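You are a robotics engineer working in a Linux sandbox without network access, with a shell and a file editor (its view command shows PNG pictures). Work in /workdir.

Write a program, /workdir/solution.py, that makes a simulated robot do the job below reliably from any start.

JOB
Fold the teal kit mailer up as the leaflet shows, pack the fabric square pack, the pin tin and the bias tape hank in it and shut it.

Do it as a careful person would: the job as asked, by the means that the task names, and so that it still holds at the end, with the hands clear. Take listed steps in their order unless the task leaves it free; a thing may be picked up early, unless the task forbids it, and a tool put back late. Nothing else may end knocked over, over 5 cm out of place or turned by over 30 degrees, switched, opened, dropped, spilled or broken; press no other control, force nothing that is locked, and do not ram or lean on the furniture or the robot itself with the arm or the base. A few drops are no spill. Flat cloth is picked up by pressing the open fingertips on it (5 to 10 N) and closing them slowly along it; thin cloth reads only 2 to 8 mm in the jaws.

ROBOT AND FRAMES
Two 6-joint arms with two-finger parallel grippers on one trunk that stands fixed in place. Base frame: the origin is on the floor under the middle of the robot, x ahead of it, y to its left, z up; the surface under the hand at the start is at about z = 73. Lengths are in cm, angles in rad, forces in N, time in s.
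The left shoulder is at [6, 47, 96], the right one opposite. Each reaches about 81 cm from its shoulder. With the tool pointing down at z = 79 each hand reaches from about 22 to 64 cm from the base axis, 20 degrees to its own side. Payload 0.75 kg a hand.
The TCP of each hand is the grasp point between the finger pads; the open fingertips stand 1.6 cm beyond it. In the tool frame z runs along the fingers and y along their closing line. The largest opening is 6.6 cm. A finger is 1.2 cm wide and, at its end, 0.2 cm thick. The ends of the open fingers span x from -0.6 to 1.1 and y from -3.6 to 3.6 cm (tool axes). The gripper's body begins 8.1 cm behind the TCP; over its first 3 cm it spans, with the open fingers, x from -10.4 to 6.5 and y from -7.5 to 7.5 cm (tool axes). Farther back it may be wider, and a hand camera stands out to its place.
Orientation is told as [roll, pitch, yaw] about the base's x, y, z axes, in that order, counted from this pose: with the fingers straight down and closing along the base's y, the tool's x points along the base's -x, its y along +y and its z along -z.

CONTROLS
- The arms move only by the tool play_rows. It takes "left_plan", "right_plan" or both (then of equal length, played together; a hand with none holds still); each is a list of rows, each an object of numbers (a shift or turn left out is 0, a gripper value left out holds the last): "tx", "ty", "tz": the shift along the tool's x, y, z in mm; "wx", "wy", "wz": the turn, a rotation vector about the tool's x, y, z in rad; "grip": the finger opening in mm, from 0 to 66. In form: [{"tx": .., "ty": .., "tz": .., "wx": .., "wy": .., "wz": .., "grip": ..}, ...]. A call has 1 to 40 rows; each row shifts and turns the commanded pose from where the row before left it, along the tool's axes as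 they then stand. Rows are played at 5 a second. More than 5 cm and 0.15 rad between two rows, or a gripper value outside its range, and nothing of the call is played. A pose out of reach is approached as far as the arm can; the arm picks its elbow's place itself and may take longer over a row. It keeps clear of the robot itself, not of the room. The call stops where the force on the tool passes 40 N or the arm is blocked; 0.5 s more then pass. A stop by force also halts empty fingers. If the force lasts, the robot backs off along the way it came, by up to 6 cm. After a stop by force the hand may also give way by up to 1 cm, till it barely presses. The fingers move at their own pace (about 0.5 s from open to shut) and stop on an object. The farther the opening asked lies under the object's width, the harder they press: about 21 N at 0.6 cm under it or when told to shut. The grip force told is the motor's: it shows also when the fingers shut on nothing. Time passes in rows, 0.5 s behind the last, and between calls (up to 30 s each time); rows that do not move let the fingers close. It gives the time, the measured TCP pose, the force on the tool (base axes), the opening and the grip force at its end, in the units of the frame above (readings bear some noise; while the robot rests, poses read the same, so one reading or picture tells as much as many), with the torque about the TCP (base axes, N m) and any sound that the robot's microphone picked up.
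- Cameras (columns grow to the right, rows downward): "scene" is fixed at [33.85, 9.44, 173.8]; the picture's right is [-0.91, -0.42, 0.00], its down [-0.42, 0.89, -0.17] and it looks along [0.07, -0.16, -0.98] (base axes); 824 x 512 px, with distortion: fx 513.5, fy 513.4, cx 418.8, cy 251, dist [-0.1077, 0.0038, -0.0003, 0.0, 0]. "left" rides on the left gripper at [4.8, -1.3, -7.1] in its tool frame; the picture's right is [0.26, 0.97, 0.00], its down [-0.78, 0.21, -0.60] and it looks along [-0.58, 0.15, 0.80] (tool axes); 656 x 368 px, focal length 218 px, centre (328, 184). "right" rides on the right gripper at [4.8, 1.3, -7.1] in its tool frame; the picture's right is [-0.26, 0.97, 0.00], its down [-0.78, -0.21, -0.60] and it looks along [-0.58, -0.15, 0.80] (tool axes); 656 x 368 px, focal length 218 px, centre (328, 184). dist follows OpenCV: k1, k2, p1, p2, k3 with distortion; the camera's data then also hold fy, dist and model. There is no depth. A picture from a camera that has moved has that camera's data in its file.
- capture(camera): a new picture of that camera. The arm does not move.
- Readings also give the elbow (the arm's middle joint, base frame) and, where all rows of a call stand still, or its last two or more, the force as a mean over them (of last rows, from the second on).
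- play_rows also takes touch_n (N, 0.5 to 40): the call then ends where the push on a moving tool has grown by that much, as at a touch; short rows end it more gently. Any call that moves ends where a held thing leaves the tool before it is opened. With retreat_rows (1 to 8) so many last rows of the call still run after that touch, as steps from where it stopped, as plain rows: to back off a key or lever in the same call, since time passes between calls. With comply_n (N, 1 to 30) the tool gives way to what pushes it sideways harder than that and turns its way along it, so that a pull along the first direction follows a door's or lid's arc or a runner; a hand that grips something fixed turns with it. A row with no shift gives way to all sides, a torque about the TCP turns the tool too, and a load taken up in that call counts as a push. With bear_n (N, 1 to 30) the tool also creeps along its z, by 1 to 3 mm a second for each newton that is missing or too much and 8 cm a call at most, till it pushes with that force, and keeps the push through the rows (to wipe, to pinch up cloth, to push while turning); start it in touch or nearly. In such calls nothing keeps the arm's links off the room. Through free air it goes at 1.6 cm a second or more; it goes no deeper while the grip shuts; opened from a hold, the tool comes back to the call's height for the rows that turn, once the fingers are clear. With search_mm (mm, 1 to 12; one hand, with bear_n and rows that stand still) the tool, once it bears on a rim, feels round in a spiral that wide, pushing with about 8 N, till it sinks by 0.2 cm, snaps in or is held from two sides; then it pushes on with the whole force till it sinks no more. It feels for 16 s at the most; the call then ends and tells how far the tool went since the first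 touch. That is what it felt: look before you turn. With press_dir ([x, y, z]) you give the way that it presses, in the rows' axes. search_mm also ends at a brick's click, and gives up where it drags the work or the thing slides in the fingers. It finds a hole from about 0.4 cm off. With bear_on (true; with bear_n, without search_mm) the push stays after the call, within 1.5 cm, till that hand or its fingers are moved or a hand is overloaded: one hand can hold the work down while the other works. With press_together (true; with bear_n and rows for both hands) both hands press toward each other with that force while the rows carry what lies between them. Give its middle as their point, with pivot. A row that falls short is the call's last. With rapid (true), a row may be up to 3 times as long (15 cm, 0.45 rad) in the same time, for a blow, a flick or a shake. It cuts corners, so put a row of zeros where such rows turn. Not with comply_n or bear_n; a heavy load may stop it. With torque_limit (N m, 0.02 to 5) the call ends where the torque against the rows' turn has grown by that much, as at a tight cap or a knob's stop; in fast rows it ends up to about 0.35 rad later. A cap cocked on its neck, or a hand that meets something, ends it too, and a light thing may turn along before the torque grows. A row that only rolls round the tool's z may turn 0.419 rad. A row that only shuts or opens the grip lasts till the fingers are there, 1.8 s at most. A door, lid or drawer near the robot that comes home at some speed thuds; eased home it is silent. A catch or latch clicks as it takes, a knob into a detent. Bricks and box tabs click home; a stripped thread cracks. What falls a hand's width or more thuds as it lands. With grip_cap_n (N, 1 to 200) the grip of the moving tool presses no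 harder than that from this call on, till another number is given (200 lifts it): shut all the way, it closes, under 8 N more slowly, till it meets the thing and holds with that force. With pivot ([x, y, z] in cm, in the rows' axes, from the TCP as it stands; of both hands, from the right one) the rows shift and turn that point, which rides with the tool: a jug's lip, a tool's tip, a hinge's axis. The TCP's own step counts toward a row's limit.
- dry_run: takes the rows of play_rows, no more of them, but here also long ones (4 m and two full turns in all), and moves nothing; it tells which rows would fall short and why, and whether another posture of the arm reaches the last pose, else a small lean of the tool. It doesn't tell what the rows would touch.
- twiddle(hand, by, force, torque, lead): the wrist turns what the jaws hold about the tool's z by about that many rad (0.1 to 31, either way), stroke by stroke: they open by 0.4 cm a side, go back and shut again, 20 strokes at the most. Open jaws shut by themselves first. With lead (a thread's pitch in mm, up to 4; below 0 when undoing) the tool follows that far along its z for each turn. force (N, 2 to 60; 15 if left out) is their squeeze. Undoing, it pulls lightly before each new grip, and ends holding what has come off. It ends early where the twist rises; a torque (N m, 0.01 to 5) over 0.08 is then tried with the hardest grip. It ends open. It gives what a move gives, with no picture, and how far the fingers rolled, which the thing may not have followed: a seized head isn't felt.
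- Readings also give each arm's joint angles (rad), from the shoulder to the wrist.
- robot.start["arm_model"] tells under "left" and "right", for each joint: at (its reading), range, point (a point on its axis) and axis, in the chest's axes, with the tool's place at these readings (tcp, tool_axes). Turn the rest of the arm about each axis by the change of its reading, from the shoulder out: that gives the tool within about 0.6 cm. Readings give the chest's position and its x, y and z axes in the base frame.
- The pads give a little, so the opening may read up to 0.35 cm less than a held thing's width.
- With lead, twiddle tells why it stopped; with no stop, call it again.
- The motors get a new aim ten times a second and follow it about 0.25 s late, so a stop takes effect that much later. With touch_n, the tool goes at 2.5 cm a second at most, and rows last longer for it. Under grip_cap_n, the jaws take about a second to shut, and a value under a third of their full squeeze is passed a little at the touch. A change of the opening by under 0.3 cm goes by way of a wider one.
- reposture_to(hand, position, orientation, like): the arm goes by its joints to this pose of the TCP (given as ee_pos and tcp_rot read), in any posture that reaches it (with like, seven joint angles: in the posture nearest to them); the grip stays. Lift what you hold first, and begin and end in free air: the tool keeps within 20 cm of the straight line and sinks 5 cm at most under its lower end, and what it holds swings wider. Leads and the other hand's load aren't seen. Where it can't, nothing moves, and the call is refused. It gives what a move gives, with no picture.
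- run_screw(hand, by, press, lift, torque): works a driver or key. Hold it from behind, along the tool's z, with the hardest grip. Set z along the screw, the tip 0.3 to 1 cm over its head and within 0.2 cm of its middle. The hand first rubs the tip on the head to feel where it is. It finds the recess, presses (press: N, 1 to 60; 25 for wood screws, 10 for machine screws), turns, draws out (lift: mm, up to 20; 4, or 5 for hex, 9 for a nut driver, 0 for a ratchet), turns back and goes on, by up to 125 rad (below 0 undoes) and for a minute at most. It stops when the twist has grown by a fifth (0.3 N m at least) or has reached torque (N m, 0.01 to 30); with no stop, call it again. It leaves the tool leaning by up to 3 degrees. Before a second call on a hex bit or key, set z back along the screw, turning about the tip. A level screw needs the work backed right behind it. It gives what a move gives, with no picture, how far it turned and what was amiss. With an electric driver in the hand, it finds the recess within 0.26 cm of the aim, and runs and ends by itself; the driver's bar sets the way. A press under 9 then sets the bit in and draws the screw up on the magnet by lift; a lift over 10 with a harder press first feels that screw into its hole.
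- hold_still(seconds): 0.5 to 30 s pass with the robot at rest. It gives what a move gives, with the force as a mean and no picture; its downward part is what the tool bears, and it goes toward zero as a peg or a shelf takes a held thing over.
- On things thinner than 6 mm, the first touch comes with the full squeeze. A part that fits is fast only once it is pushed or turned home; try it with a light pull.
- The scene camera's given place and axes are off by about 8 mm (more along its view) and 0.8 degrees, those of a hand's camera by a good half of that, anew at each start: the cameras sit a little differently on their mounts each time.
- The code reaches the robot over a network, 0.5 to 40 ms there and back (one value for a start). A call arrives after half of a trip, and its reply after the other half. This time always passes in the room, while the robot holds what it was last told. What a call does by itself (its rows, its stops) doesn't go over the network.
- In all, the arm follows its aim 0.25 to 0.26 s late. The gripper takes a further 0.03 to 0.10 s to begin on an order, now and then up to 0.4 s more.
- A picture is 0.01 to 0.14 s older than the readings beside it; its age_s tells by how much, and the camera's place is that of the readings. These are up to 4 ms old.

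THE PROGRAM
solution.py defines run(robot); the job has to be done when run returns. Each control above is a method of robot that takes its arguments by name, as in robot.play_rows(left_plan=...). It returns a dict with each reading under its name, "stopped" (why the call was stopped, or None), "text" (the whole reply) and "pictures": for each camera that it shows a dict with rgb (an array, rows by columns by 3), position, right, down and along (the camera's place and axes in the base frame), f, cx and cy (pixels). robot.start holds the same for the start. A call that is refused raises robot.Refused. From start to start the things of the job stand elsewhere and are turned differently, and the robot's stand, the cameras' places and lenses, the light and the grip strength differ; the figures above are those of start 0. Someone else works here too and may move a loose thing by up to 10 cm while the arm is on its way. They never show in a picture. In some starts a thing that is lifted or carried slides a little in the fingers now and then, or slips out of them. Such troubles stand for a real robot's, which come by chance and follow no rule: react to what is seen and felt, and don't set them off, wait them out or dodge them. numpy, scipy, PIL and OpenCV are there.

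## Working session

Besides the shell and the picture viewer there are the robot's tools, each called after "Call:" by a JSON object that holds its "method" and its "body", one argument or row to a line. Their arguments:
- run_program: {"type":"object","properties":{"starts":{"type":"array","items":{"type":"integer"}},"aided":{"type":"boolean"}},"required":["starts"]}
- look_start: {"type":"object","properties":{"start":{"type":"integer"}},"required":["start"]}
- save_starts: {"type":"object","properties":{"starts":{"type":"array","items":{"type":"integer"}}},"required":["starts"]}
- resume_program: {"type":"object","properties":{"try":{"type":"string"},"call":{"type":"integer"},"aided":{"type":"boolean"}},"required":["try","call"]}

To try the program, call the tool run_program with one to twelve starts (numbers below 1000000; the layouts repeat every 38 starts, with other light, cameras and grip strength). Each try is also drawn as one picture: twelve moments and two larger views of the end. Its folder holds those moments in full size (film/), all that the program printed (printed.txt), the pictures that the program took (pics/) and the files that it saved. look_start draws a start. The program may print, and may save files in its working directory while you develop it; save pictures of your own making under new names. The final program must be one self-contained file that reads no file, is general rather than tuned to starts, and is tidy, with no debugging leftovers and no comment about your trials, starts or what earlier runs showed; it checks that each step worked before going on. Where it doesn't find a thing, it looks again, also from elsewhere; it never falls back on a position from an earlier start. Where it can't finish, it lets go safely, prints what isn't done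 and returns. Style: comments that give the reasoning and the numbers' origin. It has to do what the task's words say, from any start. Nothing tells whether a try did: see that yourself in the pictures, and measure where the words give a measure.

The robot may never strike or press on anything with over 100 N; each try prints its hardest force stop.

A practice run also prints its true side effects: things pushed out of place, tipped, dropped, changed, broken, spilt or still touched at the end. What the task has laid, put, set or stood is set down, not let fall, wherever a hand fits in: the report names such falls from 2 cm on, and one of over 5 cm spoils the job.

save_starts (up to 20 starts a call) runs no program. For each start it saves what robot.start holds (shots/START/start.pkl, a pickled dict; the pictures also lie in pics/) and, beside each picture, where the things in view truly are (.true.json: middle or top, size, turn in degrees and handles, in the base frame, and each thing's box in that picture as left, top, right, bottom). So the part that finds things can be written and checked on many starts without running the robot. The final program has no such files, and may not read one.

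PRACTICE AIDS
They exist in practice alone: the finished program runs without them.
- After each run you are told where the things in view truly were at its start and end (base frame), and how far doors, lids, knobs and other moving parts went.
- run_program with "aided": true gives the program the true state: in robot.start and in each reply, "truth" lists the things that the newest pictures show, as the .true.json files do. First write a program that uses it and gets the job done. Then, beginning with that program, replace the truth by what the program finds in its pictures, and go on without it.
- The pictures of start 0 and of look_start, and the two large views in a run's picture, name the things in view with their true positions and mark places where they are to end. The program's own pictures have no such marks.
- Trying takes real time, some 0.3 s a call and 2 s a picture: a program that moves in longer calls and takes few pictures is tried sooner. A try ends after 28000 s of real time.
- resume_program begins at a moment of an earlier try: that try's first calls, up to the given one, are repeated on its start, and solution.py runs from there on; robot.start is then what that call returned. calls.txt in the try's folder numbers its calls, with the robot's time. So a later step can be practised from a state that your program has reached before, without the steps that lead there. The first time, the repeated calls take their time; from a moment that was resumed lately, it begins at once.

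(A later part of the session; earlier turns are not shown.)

```bash
cd /workdir; cat src/d_arms.py src/e_plan.py
```

```text
# ---------------------------------------------------------------- moving

TIP = vec(.4, 0, 1.48)  # the middle between the fingertips' ends, as the hand cameras and touches show it
OPEN, SHUT = 6.6, 0.

# The soft joints, fitted to readings of free moves: how far each sags (rad) under a unit of the
# arm's own weight, its friction's dead band (rad), and how far it gives (rad per N cm).
SAG = vec(0, 8.4, 5.7, 28.6, 15.9, 25.7) / 1000
DEAD_BAND, DEAD_BAND_PER_SAG = vec(4.5, 0, 8.1, 3, 3.2, 7) / 1000, vec(0, .66, .15, 0, 0, 0)
GIVE = vec(5.5, 4.6, 4.6, 18, 15, 40) / 1e5


class Setback(Exception):
    """A step has gone wrong. It may be tried again after a fresh look."""


@dataclass
class Way:
    """A waypoint in the mailer's frame for the tool point `at`. Axes and grip (cm) left out stay as they are."""
    point: tuple
    axes: np.ndarray = None
    grip: float = None
    at: tuple = tuple(TIP)
    push: tuple = (0, 0, 0)                    # the force (N) that the point is to exert there
    folds: dict = field(default_factory=dict)  # crease angles that will have changed by then
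    touching: tuple = ()                       # panels that may lie against the working finger
    slack: float = 30.                         # by how many degrees the planner may readily turn the hand
    loose: bool = False                        # whether it may also shift the point

    def __post_init__(self):
        self.point, self.at, self.push = vec(*self.point), vec(*self.at), vec(*self.push)

    def but(self, **changes):
        return replace(self, **changes)

    def tcp(self):
        return self.point - self.axes @ self.at


class Arm:
    """Turns true tool poses into rows, making up for reading errors, sag and friction."""

    def __init__(self, side, reading, tracker):
        self.side, self.tracker = side, tracker
        self.read = self.goal = read_joints(side, reading)  # where the joints are, and are meant to be
        self.lag, self.push, self.grip = np.zeros(6), np.zeros(3), OPEN
        self.aim = self.goal - self.sag(self.goal)          # what the controller is believed to be told
        self.hold, self.load = None, 0.                     # how it holds the mailer; the radius of what it carries

    def pose(self, joints=None):
        """True TCP and tool axes at these readings (by default the ones meant)."""
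        return forward(self.side, (self.goal if joints is None else joints) + self.tracker.offsets(self.side))[:2]

    def sag(self, joints):
        _, tool, points, axes = forward(self.side, joints)
        levers = (np.outer([1.81, 1.81, 0, 0, 0, 0], points[2] - points[1])
                  + np.outer([1.28, 1.28, 1.28, 0, 0, 0], points[3] - points[2]) + tool @ vec(-1.5, 0, 10))
        return SAG * (axes * np.cross(levers, -Z)).sum(1) / 30

    def expand(self, ways, frame, step):
        """Even steps through the waypoints: TCP, axes, grip and push, in the base frame."""
        origin, basis = frame
        (tcp, axes), push, grip, steps = self.pose(), self.push, self.grip, []
        for way in ways:
            start, end = tcp + axes @ way.at, origin + basis @ way.point
            twist = np.zeros(3) if way.axes is None else rotvec_of(axes.T @ basis @ way.axes)
            grip = grip if way.grip is None else way.grip
            count = int(np.ceil(max(.5, np.linalg.norm(end - start) / step - .05, np.linalg.norm(twist) / .115,
                                    np.linalg.norm(basis @ way.push - push) / 4)))
            for share in np.arange(1, count + 1) / count:
                now = axes @ spin(share * twist)
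                steps.append((start + share * (end - start) - now @ way.at, now, grip,
                              push + share * (basis @ way.push - push)))
            tcp, axes, _, push = steps[-1]
        return steps

    def row(self, tcp, axes, grip, push):
        offsets = self.tracker.offsets(self.side)
        goal = inverse(self.side, tcp, axes, self.goal + offsets) - offsets
        sag = self.sag(goal)
        band = DEAD_BAND + DEAD_BAND_PER_SAG * np.abs(sag)
        # A joint trails by its dead band. At a reversal the command crosses that band six times as fast as
        # the joint is to move, so it neither dwells there nor jumps back and forth.
        _, _, points, joint_axes = forward(self.side, goal)
        levers = GIVE[:, None] * np.cross(joint_axes, tcp + axes @ TIP - points)
        lag = np.clip(self.lag - 6 * (goal - self.goal + levers @ (push - self.push)), -band, band)
        give = levers @ push
        aim = goal - sag - lag + give
        (old, old_axes), (new, new_axes) = forward(self.side, self.aim)[:2], forward(self.side, aim)[:2]
        shift, twist = old_axes.T @ (new - old) * 10, rotvec_of(old_axes.T @ new_axes)
        excess = max(np.linalg.norm(shift) / 49, np.linalg.norm(twist) / .148)
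        if excess > 1:  # over the limits of a row: the next one makes up for the rest
            shift, twist = shift / excess, twist / excess
            aim = inverse(self.side, old + old_axes @ shift / 10, old_axes @ spin(twist), aim)
        self.goal, self.aim, self.lag, self.push, self.grip = goal, aim, lag, push, grip
        return dict(zip(('tx', 'ty', 'tz', 'wx', 'wy', 'wz', 'grip'), map(float, (*shift, *twist, grip * 10))))

    def relax(self):
        """Mean to be just where the arm is, pushing nowhere, with every joint in the middle of its dead band."""
        self.goal, self.lag, self.push = self.read, np.zeros(6), np.zeros(3)

    def error(self):
        """Where the fingertips are, less where they are meant to be."""
        (tcp, axes), (goal, goal_axes) = self.pose(self.read), self.pose()
        return tcp - goal + (axes - goal_axes) @ TIP


# ---------------------------------------------------------------- keeping clear

def hand_spheres(side, grip):
    """The hand as spheres in its tool frame: x, y, z, radius, the room that each is to keep, and its finger.
    The sizes are those of the gripper's outline in the pictures."""
    spheres = []
    for sign in (1, -1):
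        for depth in (.5, 1.5, 2.6, 4, 5.6, 7.5):
            radius, half_width = .1 + .2 * min(depth, 6.5), .5 + .34 * min(depth, 6.5)
            spheres += [(TIP[0] + k * (half_width - radius), sign * (grip / 2 + radius), TIP[2] - depth,
                         radius, .3, sign) for k in (-1, 0, 1)]
    spheres += [(x, y, -8.9, 1.8, 1.2, 0) for x in (-1.2, 1.6) for y in (-6, -3, 0, 3, 6)]  # the fingers' rail
    spheres += [(4.7, -1.3 * SIDES[side], -8.2, 2, 1, 0),                                     # the camera
                (-8.5, 0, -11.8, 3.3, 1, 0), (-4.5, 0, -12.3, 1.9, 1, 0)]                    # the empty mount
    spheres += [(0, 0, z, 3.4, 1, 0) for z in (-13, -17, -21)]                               # the wrist
    return np.array(spheres)


def arm_spheres(side, tcp, axes, grip, load=0.):
    """The spheres of the hand, its load and the forearm, in the base frame."""
    elbow, wrist = forward(side, inverse(side, tcp, axes))[2][2:4]
    hand = np.vstack([hand_spheres(side, grip), (*TIP, load, load / 4, 0)])
    hand[:, :3] = tcp + hand[:, :3] @ axes.T
    return np.vstack([hand, [(*(wrist + k * (elbow - wrist)), 3.5, 1, 0) for k in (.2, .4, .6)]])


class Block:
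    """An upright box that the hands and the mailer keep clear of."""

    def __init__(self, middle, half, yaw=0.):
        self.middle, self.half, self.axes = vec(*middle), vec(*half), turn(Z, yaw)

    @classmethod
    def around(cls, points, margin, low, high):
        """The smallest block over these points of the table, between two heights above it."""
        middle, size, yaw = cv2.minAreaRect(np.float32(points[:, :2]))
        return cls((*middle, TABLE_Z + (low + high) / 2), (*(vec(*size) / 2 + margin), (high - low) / 2), yaw)

    def distance(self, points):
        beyond = np.abs((points - self.middle) @ self.axes) - self.half
        return np.linalg.norm(np.maximum(beyond, 0), axis=-1) + np.minimum(beyond.max(-1), 0)


PLATE = Block((0, 0, 81), (18, 60, 2))  # the board that carries the arms
RIM_NORMALS = np.array([np.resize(p.normals, (10, 3)) for p in PANELS])
RIM_OFFSETS = np.array([np.resize((p.corners * p.normals).sum(1), 10) for p in PANELS])


def clearance(blocks, points):
    return np.min([block.distance(points) for block in blocks], 0)


def panel_distances(placed, points):
    """From each panel to each point."""
    flat = (points - placed[1][:, None]) @ placed[0]
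    beyond = (RIM_NORMALS @ flat.transpose(0, 2, 1) - RIM_OFFSETS[..., None]).max(1)
    return np.hypot(np.maximum(beyond, 0), flat[..., 2] - CARD / 2) - CARD / 2


class Planner:
    """Turns the hand at each waypoint, and shifts the loose ones, till it is clear of everything and in reach."""

    def __init__(self, arm, blocks, other):
        self.side, self.load, self.blocks, self.other = arm.side, arm.load, blocks, other
        self.frame, self.angles = arm.tracker.frame(), arm.tracker.angles()

    def misfit(self, way, placed, change):
        """By how much each sphere (cm) and each joint (0.1 rad) lacks room."""
        origin, basis = self.frame
        axes = basis @ spin(change[:3]) @ way.axes
        tcp = origin + basis @ (way.point + 10 * change[3:]) - axes @ way.at
        spheres = arm_spheres(self.side, tcp, axes, way.grip, self.load)
        centres, (radius, room, finger) = spheres[:, :3], spheres[:, 3:].T
        distances = panel_distances(placed, centres)
        working = (finger != 0) & (finger * way.at[1] >= 0)
        distances[np.ix_([INDEX[name] for name in way.touching], working)] = np.inf
        apart = cdist(centres, self.other[:, :3]) - self.other[:, 3] - 1
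        nearest = np.min([distances.min(0), apart.min(1), centres[:, 2] - TABLE_Z, clearance(self.blocks, centres)], 0)
        lack = (radius + room - nearest) * (way.loose or np.linalg.norm(centres - tcp - axes @ way.at, axis=1) > 1)
        return np.maximum(np.r_[lack, overreach(self.side, tcp, axes)], 0)

    def refine(self, ways):
        """Damped Gauss-Newton over all waypoints."""
        placed = [place_panels(*self.frame, with_folds(self.angles, way.folds)) for way in ways]
        count = len(ways)
        # Two penalties keep the change small and even: on itself and on its steps from one waypoint to the next.
        firmness = np.ravel([[30 / way.slack] * 3 + [1 if way.loose else 1e3] * 3 for way in ways])
        steps = np.kron(np.diff(np.eye(count), axis=0), np.diag([3.] * 3 + [1.] * 3))
        prior = np.diag(firmness ** 2) + steps.T @ steps

        def misfits(changes):
            return np.array([self.misfit(*k) for k in zip(ways, placed, changes.reshape(-1, 6))])

        changes, damping = np.zeros(6 * count), 3.
        lack = misfits(changes)
        for _ in range(12):
            normal, gradient = prior.copy(), prior @ changes
            for i in np.flatnonzero(lack.any(1)):
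                part = slice(6 * i, 6 * i + (6 if ways[i].loose else 3))
                slopes = np.array([self.misfit(ways[i], placed[i], changes[6 * i:6 * i + 6] + nudge) - lack[i]
                                   for nudge in .003 * np.eye(6)[:part.stop - part.start]]) / .003
                normal[part, part] += slopes @ slopes.T
                gradient[part] += slopes @ lack[i]
            for _ in range(4):
                tried = changes - np.linalg.solve(normal + damping * np.eye(len(normal)), gradient)
                tried_lack = misfits(tried)
                gain = (lack ** 2).sum() + changes @ prior @ changes - (tried_lack ** 2).sum() - tried @ prior @ tried
                damping *= .5 if gain > 0 else 5
                if gain > 0:
                    changes, lack = tried, tried_lack
                    break
            if gain < .003:
                break
        return [way.but(point=way.point + 10 * change[3:], axes=spin(change[:3]) @ way.axes)
                for way, change in zip(ways, changes.reshape(-1, 6))]


def with_folds(angles, folds):
    angles = angles.copy()
    for name, angle in folds.items():
        angles[INDEX[name]] = angle
    return angles


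def outline(angles):
    """Points about 1.6 cm apart along the panels' edges, in the mailer's frame."""
    rotations, shifts = place_panels(np.zeros(3), np.eye(3), angles)
    owner, flat = (column[::4] for column in edge_samples()[:2])
    return np.einsum('nij,nj->ni', rotations[owner], flat) + shifts[owner]


def put(poses, points):
    """Points of the mailer's frame in the base frame, for each of its poses (x, y, yaw)."""
    x, y = rotated(points[:, 0], points[:, 1], np.radians(poses[:, 2:]))
    return np.stack([x + poses[:, :1], y + poses[:, 1:2], np.broadcast_to(TABLE_Z + points[:, 2], x.shape)], -1)


def crowding(poses, points, blocks):
    """By how much the mailer lacks 1.2 cm of room, twice the error of its sliding, at each pose."""
    return np.maximum(1.2 - clearance(blocks, put(poses, points)).min(1), 0)


def awkwardness(poses, needs, blocks):
    """By how much the hands lack reach or room for their waypoints at each pose of the mailer."""
    lacks, bases = [], Rotation.from_euler('z', poses[:, 2:], degrees=True).as_matrix()
    for side, way in needs:
        spheres = hand_spheres(side, way.grip)
        places = put(poses, np.vstack([way.tcp(), way.tcp() + spheres[:, :3] @ way.axes.T]))
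        room = (spheres[:, 3] + spheres[:, 4] - clearance(blocks, places[:, 1:])).max(1)
        reach = overreach(side, places[:, 0], bases @ way.axes).max(1)
        # The planner turns the hand for a fingertip that merely touches a panel, which wins about 2 cm.
        lacks.append(np.maximum(np.maximum(room, reach) + (-2 if way.touching else .2), 0))
    return np.max(lacks, 0) + np.mean(lacks, 0)


def choose_pose(tracker, needs, movers, blocks, nearest, sweep=()):
    """The pose nearby at which the hands can best do their waypoints, and to which the way is free.
    needs and movers pair hands with waypoints; those of movers count only if the mailer is moved.
    Its middle stays beyond x = nearest. sweep lists the states that its creases will pass through."""
    now, shape = tracker.pose(), outline(tracker.angles())
    shifts = np.array(list(product(*(step * np.arange(-count, count + 1) for step, count in ((1.5, 14), (1.5, 24), (8, 14))))))
    poses = now + shifts
    poses = poses[np.all((poses > (nearest, -32, -65)) & (poses < (44, 3, 45)), 1) | ~shifts.any(1)]
    moved, effort = np.any(poses != now, 1), np.abs(poses - now) @ (.04, .04, .012) + .008 * np.abs(poses[:, 2])
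    shapes = np.vstack([shape, *(outline(with_folds(tracker.angles(), folds)) for folds in sweep)])
    costs = effort + 3 * crowding(poses, shapes, blocks)
    hopeful = np.flatnonzero((costs < costs.min() + 6) | ~moved)
    costs[hopeful] += awkwardness(poses[hopeful], needs, blocks)
    hopeful = hopeful[np.argsort(costs[hopeful])[:150]]
    for i in hopeful[moved[hopeful]]:
        path = np.linspace(now, poses[i], 9)
        squeeze = crowding(path, shape, blocks)
        costs[i] += .8 + 3 * max(squeeze[1:].max() - max(squeeze[0], .5), 0)
    costs[hopeful] += moved[hopeful] * awkwardness(poses[hopeful], movers, blocks)
    return poses[hopeful[costs[hopeful].argmin()]]
```

```bash
cd /workdir; cat src/f_rig.py src/g_hands.py
```

```text
# ---------------------------------------------------------------- the robot as a whole

BASE = (np.zeros(3), np.eye(3))


class Rig:
    """Both arms, the cameras, and what is known of the room. Waypoints are in the mailer's frame as last seen."""

    def __init__(self, robot):
        self.robot, self.reply, self.tracker = robot, robot.start, Tracker()
        self.arms = {side: Arm(side, robot.start, self.tracker) for side in SIDES}
        self.things = {'plate': PLATE}  # blocks to keep clear of, by name
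        self.nearest = None             # how near to the robot the mailer may come without leaving the table
        self.outcomes = []              # the crease angles that the last move may have left, likeliest first
        self.calibrated, self.wary, self.clicks = False, True, 0

    def blocks(self):
        return list(self.things.values())

    def take(self, reply):
        self.reply = reply
        self.clicks += sum(line.count('click') for line in reply['text'].splitlines() if 'heard' in line)
        for side, arm in self.arms.items():
            arm.read = read_joints(side, reply)
        return reply

    def wait(self, seconds):
        self.take(self.robot.hold_still(seconds=seconds))

    def play(self, paths, step=3., free=False, frame=None, **options):
        """Move the hands along their waypoints together, in rows of about step cm.
        free says that they end in free air, where any miss is an error of the believed aim."""
        frame = frame or self.tracker.frame()
        steps = {side: self.arms[side].expand(ways, frame, step) for side, ways in paths.items()}
        done, count = 0, max(map(len, steps.values()))
        while done < count:
            plans = {side + '_plan': [self.arms[side].row(*todo[min(k, len(todo) - 1)])
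                                      for k in range(done, min(count, done + 40))] for side, todo in steps.items()}
            reply = self.take(self.robot.play_rows(**plans, **options))
            for side, arm in self.arms.items():
                if reply['stopped'] or f'{side} hand out of reach' in reply['text']:
                    arm.aim = arm.read  # the controller starts anew from where the arm is
            if not reply['stopped']:
                done += 40
            elif 'left the tool' in reply['stopped'] and not any(arm.load for arm in self.arms.values()):
                # A panel that slides between the fingers sets this off. Go on, and let a holding hand press again.
                done += max(1, int(re.search(r'stopped in row (\d+)', reply['text'] + 'stopped in row 1')[1]) - 1)
                count = max(count, done + 1)
                steps = {**{side: [(*arm.pose(), arm.grip, arm.push)] for side, arm in self.arms.items()}, **steps}
            else:
                for arm in self.arms.values():
                    arm.relax()
                raise Setback(reply['stopped'])
        if free:
            for arm in (self.arms[side] for side in paths):
                arm.aim = arm.aim + (1 if np.linalg.norm(arm.error()) > .6 else .6) * (arm.read - arm.goal)

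    def move(self, side, *ways, **options):
        self.play({side: ways}, **options)

    def creep(self, side, ways):
        """Let the arm settle at each waypoint, so that it cuts no corner."""
        for way in ways:
            self.move(side, way, step=1.2)

    def local(self, way):
        """A waypoint of the base frame in the mailer's frame."""
        origin, basis = self.tracker.frame()
        return way.but(point=basis.T @ (way.point - origin), axes=basis.T @ way.axes)

    def where(self, side, at=TIP, meant=True):
        """A tool point and the tool's axes in the mailer's frame, as they are meant to be or as they are."""
        arm, (origin, basis) = self.arms[side], self.tracker.frame()
        tcp, axes = arm.pose(arm.goal if meant else arm.read)
        return basis.T @ (tcp + axes @ at - origin), basis.T @ axes

    def width(self, side):
        return self.reply[side + '_grip_width']

    def wrist_turn(self, side, way):
        """The tool's axes at each share of the way to a waypoint, and the largest turn of a wrist joint.
        Turning these joints evenly keeps them clear of their limits and of a flip."""
        origin, basis = self.tracker.frame()
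        first, last = inverse(side, *self.arms[side].pose()), inverse(side, origin + basis @ way.tcp(), basis @ way.axes)
        return lambda share: basis.T @ forward(side, first + share * (last - first))[1], np.abs(last - first)[3:].max()

    def travel(self, side, way, *after):
        """Go straight to a waypoint through free air."""
        start, (axes, largest) = self.where(side, way.at)[0], self.wrist_turn(side, way)
        self.move(side, *[Way(start + share * (way.point - start), axes(share), way.grip, way.at)
                          for share in np.linspace(0, 1, 2 + int(largest / .45))[1:]], *after, free=True)

    def plan(self, side, ways):
        """These waypoints, made clear of the room, the mailer and the other arm."""
        other = self.arms[OTHER[side]]
        return Planner(self.arms[side], self.blocks(), arm_spheres(other.side, *other.pose(), other.grip)).refine(ways)

    def reach(self, side, way, *after, via=(), make_room=True):
        """Go to a waypoint through free air: up and back, over the walls, and down along the fingers."""
        if make_room and not self.arms[OTHER[side]].hold:
            self.park(OTHER[side])
        (start, start_axes), (axes, largest) = self.where(side, way.at), self.wrist_turn(side, way)
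        legs = np.r_[0, np.linalg.norm(np.diff([start, *via, way.point], axis=0), axis=1).cumsum() + .01]
        length = legs[-1] + 6 * largest
        rise = min(length / 4, 2 if self.arms[side].load else 6)  # what may slip out is kept low
        corners = [start, start + rise * unit(Z - start_axes[:, 2]), *via, way.point + rise * unit(Z - way.axes[:, 2]), way.point]
        marks = np.r_[0, .2 + .6 * legs / legs[-1], 1]
        ways = [Way([np.interp(share, marks, k) for k in zip(*corners)], axes(np.clip((share - .12) / .76, 0, 1)),
                    self.arms[side].grip if share < .3 else way.grip, way.at, loose=True)
                for share in np.linspace(0, 1, 4 + int(length / 3))[1:-1]]
        first = ways[0].but(point=start, axes=start_axes, loose=False, slack=.1)
        self.move(side, *self.plan(side, [first, *ways, way.but(slack=.1)])[1:], *after, free=True)

    def park(self, side):
        """Out of the other arm's way and of the scene camera's view of the table."""
        place = vec(28, 43 * SIDES[side], 96)
        if np.linalg.norm(self.arms[side].pose()[0] - place) > 4:
            self.reach(side, self.local(Way(place, attitude(), OPEN)), make_room=False)

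    def view(self, camera):
        loaded = camera in SIDES and self.arms[camera].push.any()
        return View(camera, {**self.reply, **self.robot.capture(camera=camera)}, loaded)

    def fit(self, views, slip):
        """Fit the tracker to the pictures, starting from each outcome in turn, and keep the fit that explains most.
        Returns whether the mailer is where that fit has it."""
        fits = []
        for rank, outcome in enumerate(self.outcomes or [{}]):
            tracker, score = copy.deepcopy(self.tracker), 0 if rank else 8
            tracker.expect(outcome, 5)
            for view in views:
                tracker.loosen(slip)
                score += tracker.update(view)[0]
            card, table = np.transpose([tracker.agreement(view) for view in views])
            fits.append((score + 300 * (card - table).sum(), tracker, card, table))
        _, tracker, card, table = max(fits, key=lambda fit: fit[0])
        if self.wary and np.any(table > .2 * card + .02):
            return False
        self.tracker.state, self.tracker.cov, self.outcomes = tracker.state, tracker.cov, []
        return True

    def look(self, *cameras, slip=.3):
        if not self.fit([self.view(camera) for camera in cameras], slip):
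            raise Setback('the mailer has moved')

    def lookouts(self):
        """Pictures of the table: the scene camera's, and then, as long as more are asked for, the hands'."""
        for side in SIDES:
            self.park(side)
        yield self.view('scene')
        for side, (x, y) in product(SIDES, ((32, 20), (38, 3))):
            self.reach(side, self.local(Way((x, y * SIDES[side], 100), attitude(), OPEN)))
            yield self.view(side)


# ---------------------------------------------------------------- holding and sliding the mailer

WIDE = 6.2  # an opening that leaves the fingers room to give either way


def finger(sign, grip):
    """The end of one finger's pad; with sign 0, the middle between both."""
    return TIP + Y * sign * grip / 2


def tip_drop(axes):
    """How far the lowest corner of a fingertip, 1.2 by 0.2 cm, lies under its middle."""
    return .55 * abs(axes[2, 0]) + .2 * abs(axes[2, 1])


def between(first, last, step):
    return np.linspace(first, last, 2 + int(abs(last - first) / step))


def spot(rig, name, flat, folds):
    """A point of a panel and the panel's axes in the mailer's frame, with some creases changed."""
    rotations, shifts = place_panels(np.zeros(3), np.eye(3), with_folds(rig.tracker.angles(), folds))
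    return rotations[INDEX[name]] @ vec(*flat) + shifts[INDEX[name]], rotations[INDEX[name]]


def drawn_back(way, distance):
    return way.but(point=way.point - distance * way.axes[:, 2], push=(0, 0, 0))


def shifted(way, u, v, z):
    return way.but(point=way.point + vec(u, v, z))


def check_pinch(rig, side, name):
    """Card between the pads reads 0.18 cm or more, empty jaws 0.01."""
    if not .08 < rig.width(side) < 1.2:
        raise Setback(f'the {side} hand has no hold of the {name}')


def on_wing(rig, side, back, wing, slant, grip=SHUT, out=3.3, below=0., lid=0.):
    """The hand along a wing, with the end of its rear finger so far out from the crease and below the card's middle."""
    s = SIDES[side]
    point, axes = spot(rig, f'{side} wing', (16.8 + out / 2, s * (8.2 + out), CARD / 2 - below),
                       {'back': back, 'lid': lid, f'{side} wing': wing})
    return Way(point, axes @ turn(Z, -s * slant) @ attitude(180, 0, 90 * s), grip, finger(-s, grip))


def on_lid(rig, side, back=88, lid=0, press=8):
    """Wing and lid pinched together from the side. This steers the back wall and presses the mailer down."""
    return on_wing(rig, side, back, 0, 22, out=-1, lid=lid).but(push=-press * Z)


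def hold_way(rig, side, kind):
    """The blank weighs less than its creases resist, so one hand holds it down while the other folds.
    Two fingertips press on the base, on a side flap or on a finished side wall's rim, or the jaws pinch the
    front wall or the lid. The hand leans away from the middle, which leaves that free for the other."""
    if kind == 'lid':
        return on_lid(rig, side)
    s = SIDES[side]
    (u, v, z), (yaw, lean), grip, press = {'base': ((0, 3, CARD), (0, 0), WIDE, 10),
                                           'flap': ((0, 15.3, CARD), (90, 31), WIDE, 18),
                                           'rim': ((-1, 8.75, 6.75), (90, 50), 5.6, 16),
                                           'wall': ((-5.65, 3, 3.3), (-90, 30), SHUT, 8),
                                           'handle': ((-5.65, 3, 3.5), (-90, 8), SHUT, 4)}[kind]
    axes = attitude(s * yaw, 0, s * lean)
    return Way((u, s * v, z + tip_drop(axes)), axes, grip, push=-press * Z)


def press_on(rig, side, way):
    """From 3 cm over a waypoint: look, correct the aim just short of it, and bear on it."""
    rig.look(side)
    rig.move(side, drawn_back(way, 1), free=True)
    rig.move(side, drawn_back(way, 0), way, step=.5)


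def pinch_wall(rig, side, way):
    fork = way.but(grip=4., push=(0, 0, 0))
    rig.reach(side, drawn_back(fork, 5.5))
    rig.look(side)
    fork = shifted(fork, -2.5 * cosd(rig.tracker.angle('front')), 0, 0)
    rig.move(side, drawn_back(fork, 4), fork, *[way.but(grip=grip, push=(0, 0, 0)) for grip in (2.5, 1.2, SHUT, SHUT)],
             way, step=1.2)
    check_pinch(rig, side, 'front wall')
    rig.tracker.expect({'front': 89}, 2)


def pinch_lid(rig, side):
    way, angle = partial(on_wing, rig, side, wing=0, slant=22), rig.tracker.angle
    below = 2.5 - 2.5 * sind(angle(f'{side} wing'))
    rig.reach(side, way(angle('back'), grip=5, out=8, below=below))
    rig.look(side)
    start = angle('back')
    rig.move(side, *(way(start, grip=grip, out=out, below=below * grip / 5) for grip, out in ((5, 7), (5, -1), (2.5, -1))),
             *(way(back, out=-1) for back in (start, start, *between(start, 88, 6))), on_lid(rig, side), step=1.2)
    check_pinch(rig, side, 'lid')
    rig.tracker.expect({'back': 87, 'lid': 0, f'{side} wing': 0}, 3)


def hold(rig, side, kind):
    """Make this the only hold on the mailer."""
    if rig.arms[side].hold == kind:
        return
    release(rig)
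    way = hold_way(rig, side, kind)
    if kind == 'lid':
        pinch_lid(rig, side)
    elif kind in ('wall', 'handle'):
        pinch_wall(rig, side, way)
    else:
        rig.reach(side, drawn_back(way, 5), drawn_back(way, 3))
        press_on(rig, side, way)
    rig.arms[side].hold = kind


def let_go(rig, side, distance=6.):
    """Stop pressing, open, and draw back along the fingers."""
    arm, (point, axes) = rig.arms[side], rig.where(side)
    rig.tracker.expect({'wall': {'front': 85}, 'handle': {'front': 85}, 'lid': {'back': 88, 'lid': -1}}.get(arm.hold, {}), 3)
    opening, arm.hold = [Way(point, grip=4.)] * 3 * (arm.grip < 4), None
    rig.move(side, Way(point), *opening, Way(point - distance * axes[:, 2]), step=1.2, free=True)


def release(rig):
    for side, arm in rig.arms.items():
        if arm.hold:
            let_go(rig, side)


def carry(rig, sides, pose, press):
    """Slide the mailer to a pose by the hands that have hold of it. It may slip, so look and go on."""
    for _ in range(3):
        start = rig.tracker.pose()
        if np.all(np.abs(pose - start) < (.6, .6, 3)):
            return
        paths = {side: [] for side in sides}
        for side, (x, y, yaw) in product(sides, np.linspace(start, pose, 7)[1:]):
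            point, axes = rig.where(side)
            paths[side].append(Way(vec(x, y, TABLE_Z) + turn(Z, yaw) @ point, turn(Z, yaw) @ axes, push=-press * Z))
        rig.play(paths, step=1, frame=BASE)
        rig.tracker.state[Tracker.PLACE] = start + .9 * (pose - start)
        rig.tracker.loosen(np.abs(pose - start) @ (.1, .1, .04))
        rig.look('scene', *sides)


def arrange(rig, needs, sweep=(), blocks=()):
    """Slide the mailer, if need be, to where the hands can do these waypoints. No one pose suits all steps:
    the left arm reaches only the near left of the table, and the robot's plate overhangs the near edge.
    The pads grip card better than the table does, so till the walls stand, pressing fingertips take it along."""
    angle = rig.tracker.angle
    side, kind, press = (('right', 'base', 10) if angle('back') < 60 else ('left', 'flap', 14) if angle('front') < 70 else
                         ('right', 'wall' if angle('left inner') < 90 else 'handle', 4))
    way = hold_way(rig, side, kind)
    pose = choose_pose(rig.tracker, needs, [(side, way)], rig.blocks() + list(blocks), rig.nearest, sweep)
    if np.any(pose != rig.tracker.pose()):
        hold(rig, side, kind)
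        carry(rig, [side], pose, press)
        rig.move(side, Way(rig.where(side)[0], push=way.push))
```

```bash
cd /workdir; cat src/h_fold.py
```

```text
# ---------------------------------------------------------------- folding the flat panels

def rest_after(peak):
    """Where a crease comes to rest after being bent to this angle, as measured on ears and walls."""
    return max(0., .6 * (peak - 16.5))


def foresee(rig, *outcomes):
    """Tell the next look what a move may lead to. It may also have changed nothing."""
    rig.outcomes = [*outcomes, {name: rig.tracker.angle(name) for name in outcomes[0]}]


def graze(rig, way, name, flat, gap=0.):
    """The waypoint whose working finger, with its tip over this point of a panel, lies against its outer face."""
    point, axes = spot(rig, name, (*flat, 0), way.folds)
    depth = np.arange(0, 6.6, .1)[:, None]
    edges = np.vstack([np.hstack([k * (.55 + .34 * depth), sign * (.2 + .4 * depth), -depth])
                       for k in (1, -1) for sign in ((np.sign(way.at[1]), 0) if way.at[1] else (1, -1))])
    edges = edges @ way.axes.T @ axes
    over = ((edges + (*flat, 0)) @ RIM_NORMALS[INDEX[name]].T - RIM_OFFSETS[INDEX[name]]).max(1) < 0
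    aside = unit(axes[:, 2] - (axes[:, 2] @ way.axes[:, 2]) * way.axes[:, 2])
    return way.but(point=point - edges[over | (np.tile(depth[:, 0], 4) == 0), 2].max() * axes[:, 2] - gap * aside)


def bend(rig, side, make_ways, seconds, outcome):
    """Take a panel out to its peak and back. Card creeps: a crease that is held there a while springs back less."""
    rig.reach(side, make_ways()[0][0])
    rig.look(side)
    out, back = make_ways()
    foresee(rig, outcome)
    rig.move(side, *out, step=1.2)
    rig.wait(seconds)
    rig.move(side, *back, step=1.2, free=True)
    rig.look('scene', side)


# For each panel that is lifted off the table: where along its crease, the hand's attitude (yaw, du), how wide
# the panel is there, and the hand's tilt. Beyond that tilt the finger's back would meet the table.
LIFTS = {'left inner': (0, (0, -8), 5.97, 52), 'right inner': (0, (0, 0), 5.97, 52),
         'right wing': (18.3, (0, -5), 5.37, 45), 'front': (-4, (90, 0), 6.2, 52)}


def lift(rig, name):
    """Raise a panel that lies flat or nearly so. One fingertip presses just behind the crease, the other finger
    closes on the panel's cut edge, and the hand tilts about the crease. Friction takes the edge along."""
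    (along, pose, width, tilt), side = LIFTS[name], 'right'
    panel, start, upright = PANELS[INDEX[name]], rig.tracker.angle(name), attitude(*pose)
    ajar = start > 10
    setback = min(.4, (OPEN - width * cosd(start)) / 2 - .05)
    span = width * cosd(start) + setback + .15 * ajar
    # On a flat panel the outer tip must reach down to the table; an edge that is ajar stands higher on its pad.
    level = 0. if ajar else -np.degrees(CARD / span)
    point = panel.hinge + along * np.abs(panel.axis) - setback * panel.outward + (CARD / 2 + tip_drop(upright)) * Z
    inner, opening = -np.sign(upright[:, 1] @ panel.outward), min(OPEN, span + .5)
    down = Way(point, turn(panel.axis, level) @ upright, opening, finger(inner, opening))
    arrange(rig, [(side, down.but(axes=turn(panel.axis, angle) @ upright)) for angle in between(level, tilt, 9)])
    release(rig)
    rig.reach(side, drawn_back(down, 2 + width * sind(start)))
    rig.look(side)
    rig.move(side, drawn_back(down, .8), free=True)
    rig.look(side, slip=.1)
    rig.move(side, drawn_back(down, .5), free=True)
    rig.move(side, down, down.but(push=-16 * Z), step=.4)
    for cap in (9, 12, 15):  # the tips' own friction may stall the jaws short of the edge
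        rig.move(side, *[down.but(push=-16 * Z, grip=SHUT)] * 5, grip_cap_n=cap + 3 * ajar)
        if rig.width(side) < span + .1:
            break
    at = finger(inner, rig.width(side))
    pivot, back = rig.where(side, at)[0], rest_after(start + tilt) - start + 5
    if rig.width(side) > span - 1:  # narrower, the finger has missed the edge
        foresee(rig, {name: start + 16})
        rig.move(side, *[Way(pivot, turn(panel.axis, angle) @ upright, SHUT, at, -16 * Z)
                         for angle in (*between(level, tilt, 5), *between(tilt, back, 10))], grip_cap_n=9 + 3 * ajar)
    end = Way(pivot, rig.where(side)[1], OPEN, finger(inner, OPEN))
    rig.move(side, drawn_back(end, .3), drawn_back(end, .3), drawn_back(end, 5), grip_cap_n=200, free=True)
    rig.look('scene', side)


def swing_lid(rig, peak, seconds):
    """The back wall has no free edge, so the right hand pinches the raised wing and takes wall and lid up as one."""
    side, angle = 'right', rig.tracker.angle
    flat = angle('back') < 15
    way = partial(on_wing, rig, side, slant=10 if flat else 30)

    def carried(back):  # level with the table the hand must lean down to the wing, and past upright up to it
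        return way(back, np.interp(back, (0, 70, 135), (42, 15, -5)))

    # From the table, the lower fingertip slides in under the wing, which ends at v = -13.
    scoop = [way(0, 44, grip=OPEN).but(point=(18.5, v, z)) for v, z in ((-15.5, 4), (-13.8, .35), (-11.8, .35))]
    ways = (scoop[1:] if flat else []) + [carried(back) for back in between(angle('back') + 5, peak, 30)]
    arrange(rig, [('left', hold_way(rig, 'left', 'flap')), *((side, need) for need in ways)])
    hold(rig, 'left', 'flap')
    rig.reach(side, scoop[0] if flat else way(angle('back'), angle('right wing'), grip=4, out=8, below=2))
    rig.look(side)
    start, wing, rest = angle('back'), 44 if flat else angle('right wing'), rest_after(peak) + 5
    if flat:
        rig.move(side, *scoop, *(way(1, wing, grip=grip, below=grip / 4) for grip in (5, 3.5, 2, 1)), step=1)
    else:
        rig.move(side, *(way(start, wing, grip=grip, out=out, below=grip / 2)
                         for grip, out in ((4, 7), (4, 3.3), (2, 3.3))), step=1.2)
    rig.move(side, *[way(start + 1, wing)] * 3)
    check_pinch(rig, side, 'wing')
    rig.tracker.expect({'right wing': 22 if flat else 10}, 7)
    rig.tracker.expect({'lid': angle('lid')}, 2)
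    foresee(rig, {'back': rest})
    rig.move(side, *map(carried, between(start + 5, peak, 7)), step=1.5)
    rig.wait(seconds)
    rig.move(side, *map(carried, between(peak, rest, 10)), step=2)
    let_go(rig, side, 5)
    rig.look('scene', side)


def push_ways(rig, side, name, table, grip, sign, planned=True):
    """A fingertip goes behind a panel, takes it round to a peak angle and lets it come back: two lists of waypoints.
    Each row of the table gives an angle, the point of the panel, and the hand's attitude."""
    start, peak = rig.tracker.angle(name), table[-1, 0]
    rest = max(start, rest_after(peak))
    out = [(start, 1.), *((angle, 0.) for angle in between(start, peak, 12))]
    steps = [*out, *((angle, 0.) for angle in between(peak, rest, 20)[1:]), (rest, 1.)]
    rows = [[np.interp(angle, table[:, 0], column) for column in table.T[1:]] for angle, _ in steps]

    def grazing(ways):
        return [graze(rig, way, name, row[:2], gap) for way, row, (_, gap) in zip(ways, rows, steps)]

    ways = grazing([Way((0, 0, 0), attitude(*row[2:]), grip, finger(sign, grip), folds={name: angle}, touching=(name,))
                    for (angle, _), row in zip(steps, rows)])
    ways = grazing(rig.plan(side, ways)) if planned else ways
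    return [drawn_back(ways[0], 4), *ways[:len(out)]], [*ways[len(out):], drawn_back(ways[-1], 5)]


def push_round(rig, side, name, kind, table, seconds, grip=SHUT, sign=0):
    """Overbend a panel with a fingertip while the other hand has this kind of hold."""
    ways, other = partial(push_ways, rig, side, name, np.array(table, float), grip, sign), OTHER[side]
    out = ways(planned=False)[0]
    arrange(rig, [(other, hold_way(rig, other, kind)), *((side, out[k]) for k in (1, len(out) // 2, -1))])
    hold(rig, other, kind)
    bend(rig, side, ways, seconds, {name: rest_after(table[-1][0]) + 2})


def stand_front_wall(rig):
    """Only 20 s at 154 degrees, nearly flat on the base, leave the wall upright enough for its ears to be trapped."""
    push_round(rig, 'right', 'front', 'flap', [(35, -10.9, -2.5, 90, 0, -10), (90, -10.3, -2.5, 90, -5, -10),
                                               (154, -10.3, -2.5, 90, -18, -10)], 20, grip=3.6, sign=1)


def fold_ear(rig, side, wall):
    """The hand leans outward and turns with the ear, which keeps its rail clear of the lid."""
    s = SIDES[side]
    table = {'front': [(0, -9, 13, -90, -8, 35), (70, -9, 13, -70, -5, 35), (150, -9, 13, -35, 8, 35)],
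             'back': [(0, 6.7, 13.1, -90, 27, 35), (50, 6.7, 13.1, -70, 18, 35), (80, 7.5, 13.1, -55, 0, 38),
                      (135, 7.7, 13.1, -55, -22, 35)]}[wall]
    push_round(rig, side, f'{side} {wall} ear', 'wall', np.multiply(table, (1, 1, s, s, 1, s)), 8)


# ---------------------------------------------------------------- the rolled side walls

class Roll:
    """A side flap is a chain of three panels: outer wall, top strip and inner wall. It is rolled over the ears
    till the inner wall's tabs click into the base. Angles come in that order."""
    RAISED, CREASED, CURLED, LATCHED = (46, 0, 18), (50, 54, 40), (55, 58, 55), (90, 80, 100)

    def __init__(self, rig, side):
        self.rig, self.side, self.other, self.s = rig, side, OTHER[side], SIDES[side]
        self.names = tuple(f'{side} {part}' for part in ('outer', 'top', 'inner'))

    def angles(self):
        return [self.rig.tracker.angle(name) for name in self.names]

    def folds(self, angles):
        return dict(zip(self.names, angles))

    def axes(self, lean):
        """Leaning outward. Near upright the hand slants forward, to keep its camera mount in front of the lid."""
        return turn(X, -self.s * lean) @ turn(Y, np.interp(lean, (-3, 16), (-21, -7))) @ attitude()

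    def way(self, angles, distance, lean, grip, sign=0, height=0.):
        """A fingertip at this distance down the inner wall and this height off its middle plane."""
        point = spot(self.rig, self.names[2], (-.4, self.s * (16.4 + distance), CARD / 2 + height), self.folds(angles))[0]
        return Way(point, self.axes(lean), grip, finger(sign, grip))

    def pressing(self, angles, distance, lean, press=0., gap=0.):
        """The back of the shut fingers on the inner wall's back."""
        way = self.way(angles, distance, lean, SHUT).but(folds=self.folds(angles), push=press * vec(0, -.5 * self.s, -1))
        return graze(self.rig, way, self.names[2], (-.4, self.s * (16.4 + distance)), gap)

    def fork(self, angles, distance, lean, along, room):
        """One fingertip on the inner wall's back, the other finger this far behind the outer wall."""
        way = self.way(angles, distance, lean, WIDE, -self.s).but(folds=self.folds(angles))
        way = graze(self.rig, way, self.names[2], (along, self.s * (16.4 + distance)))
        corners = [spot(self.rig, name, (0, self.s * v, CARD / 2), way.folds)[0]
                   for name, v in zip(self.names, (9.3, 15.65, 16.4))]
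        profile = (np.vstack([np.linspace(*corners[:2], 60), corners[2]]) - way.point) * [0, 1, 1]
        widths = self.s * profile[profile @ way.axes[:, 2] < 0] @ way.axes[:, 1]
        grip = min(widths.max(initial=0) + CARD / 2 + room, OPEN)
        return way.but(grip=grip, at=finger(-self.s, grip))

    def squeezed(self, lean):
        """Both walls between the fingers, the inner fingertip low."""
        return Way((-.9, self.s * (8.35 + (1.05 - 5.1 * sind(lean)) / 2), 1.4), self.axes(lean), SHUT)

    def raise_ways(self):
        outer, top, inner = self.angles()
        start, rest = max(38, outer + top + inner), rest_after(88) + 5

        def pinched(angle, grip=SHUT, distance=3.6):
            total = max(start, np.interp(angle, (0, 50, 88), (38, 68, 78)))
            return self.way((angle, 0, total - angle), distance, 90 - total, grip)

        fork = self.way((outer, top, inner), 4, 90 - start, 3.4, self.s, -1.2)
        return ([drawn_back(fork, 4), fork, *(pinched(outer + 3, grip) for grip in (2, 1, SHUT, SHUT)),
                 *map(pinched, between(outer + 8, 88, 10))],
                [*map(pinched, between(88, rest, 15)), *[pinched(rest, 3.)] * 2, pinched(rest, 3., 8.5)])

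    def crease_ways(self):
        now = self.angles()
        return [self.pressing(*row) for row in (
            (now, 1.7, 52, 0, 2), (now, 1.7, 52, 0, .3), ((68, 0, 27), 1.6, 56), ((87, 3, 40), 1.5, 60, 1),
            ((90, 15, 60), 1.5, 62, 2), ((90, 25, 72), 1.5, 62, 5), ((90, 55, 45), 1.5, 62, 10), ((90, 88, 12), 1.5, 62, 14))]

    def close_ways(self):
        outer = min(self.angles()[0] + 6, 70)
        return [self.fork(*row) for row in (
            ((outer, 60, 100 - outer), 4, 50, -2.6, .7), ((72, 60, 42), 3.7, 40, -2.6, 0), ((90, 60, 42), 3.2, 27, -2.6, .1),
            ((90, 72, 55), 3, 16, -2.6, .1), ((90, 80, 72), 3.3, 6, -2.4, .1), ((90, 84, 76), 4.4, -2, -1.6, .1),
            ((90, 85, 80), 5.2, -5, -.9, .1))]

    def raise_flap(self):
        """Pinch the inner wall and carry the outer wall up by it."""
        rig, out = self.rig, self.raise_ways()[0]
        arrange(rig, [(self.other, hold_way(rig, self.other, 'wall')), (self.side, out[1]), (self.side, out[-1])])
        hold(rig, self.other, 'wall')
        bend(rig, self.side, self.raise_ways, 8, self.folds(self.RAISED))

    def hold_lid(self):
        """With the back wall held upright, its ear stays low enough for the flap to roll over it."""
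        ways = (self.pressing((90, 88, 12), 1.5, 62), self.fork((90, 60, 42), 3.2, 27, -2.6, .1), self.squeezed(-8))
        arrange(self.rig, [(self.other, on_lid(self.rig, self.other, 93, -14)), *((self.side, way) for way in ways)])
        hold(self.rig, self.other, 'lid')

    def crease(self):
        """The strip's crease is still stiff. The fingers' backs lay the inner wall level and drag the strip over."""
        rig, side = self.rig, self.side
        self.hold_lid()
        rig.reach(side, self.crease_ways()[0])
        rig.look(side)
        ways = self.crease_ways()
        foresee(rig, self.folds(self.CREASED))
        rig.creep(side, ways[:-3])
        rig.move(self.other, on_lid(rig, self.other, 92, 0, 10))
        rig.creep(side, ways[-3:])
        rig.wait(8)
        rig.move(side, *(self.pressing(*row) for row in (
            ((88, 55, 40), 1.5, 62), ((70, 52, 35), 1.5, 56), ((50, 50, 30), 1.5, 52, 0, 2))), step=1.2, free=True)
        rig.look(side)

    def close(self):
        """Fork the flap, stand the outer wall up and draw the inner wall down inside; then squeeze and press
        till the tabs click. The other hand bends the lid back, out of the way of this hand's camera mount."""
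        rig, side = self.rig, self.side
        if rig.arms[self.other].hold != 'lid':
            self.hold_lid()
        rig.move(self.other, on_lid(rig, self.other, 93, -14, 14), step=1)
        rig.tracker.expect({'back': 90, 'lid': -11}, 4)
        rig.reach(side, drawn_back(self.close_ways()[0], 4.5))
        rig.look(side)
        ways, clicks = self.close_ways(), rig.clicks
        foresee(rig, self.folds(self.CURLED), self.folds(self.LATCHED))
        rig.creep(side, ways[:5])
        rig.move(self.other, on_lid(rig, self.other, 100, -17, 10), step=.3)
        rig.creep(side, ways[5:])
        rig.move(side, *[self.squeezed(-5)] * 4)
        miss = (rig.where(side, meant=False)[0] - self.squeezed(-5).point) * Y
        for lean in (-5, -8, -11, -14):  # leaning inward draws the inner wall's foot out toward its slots
            way = shifted(self.squeezed(lean), *miss)
            rig.move(side, way.but(push=-18 * Z))
            if rig.clicks > clicks:
                rig.outcomes = rig.outcomes[1::-1]
                break
        way = way.but(grip=4)
        rig.move(side, way, way, way.but(axes=self.axes(-2)), Way(way.point + vec(-1, .5 * self.s, 7)), step=1, free=True)
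        release(rig)
        rig.look('scene', side)
        if self.angles()[2] > 90 and self.angles()[0] > 84:
            rig.tracker.expect({**self.folds(self.LATCHED), f'{side} front ear': 90, f'{side} back ear': 90}, .5)
```

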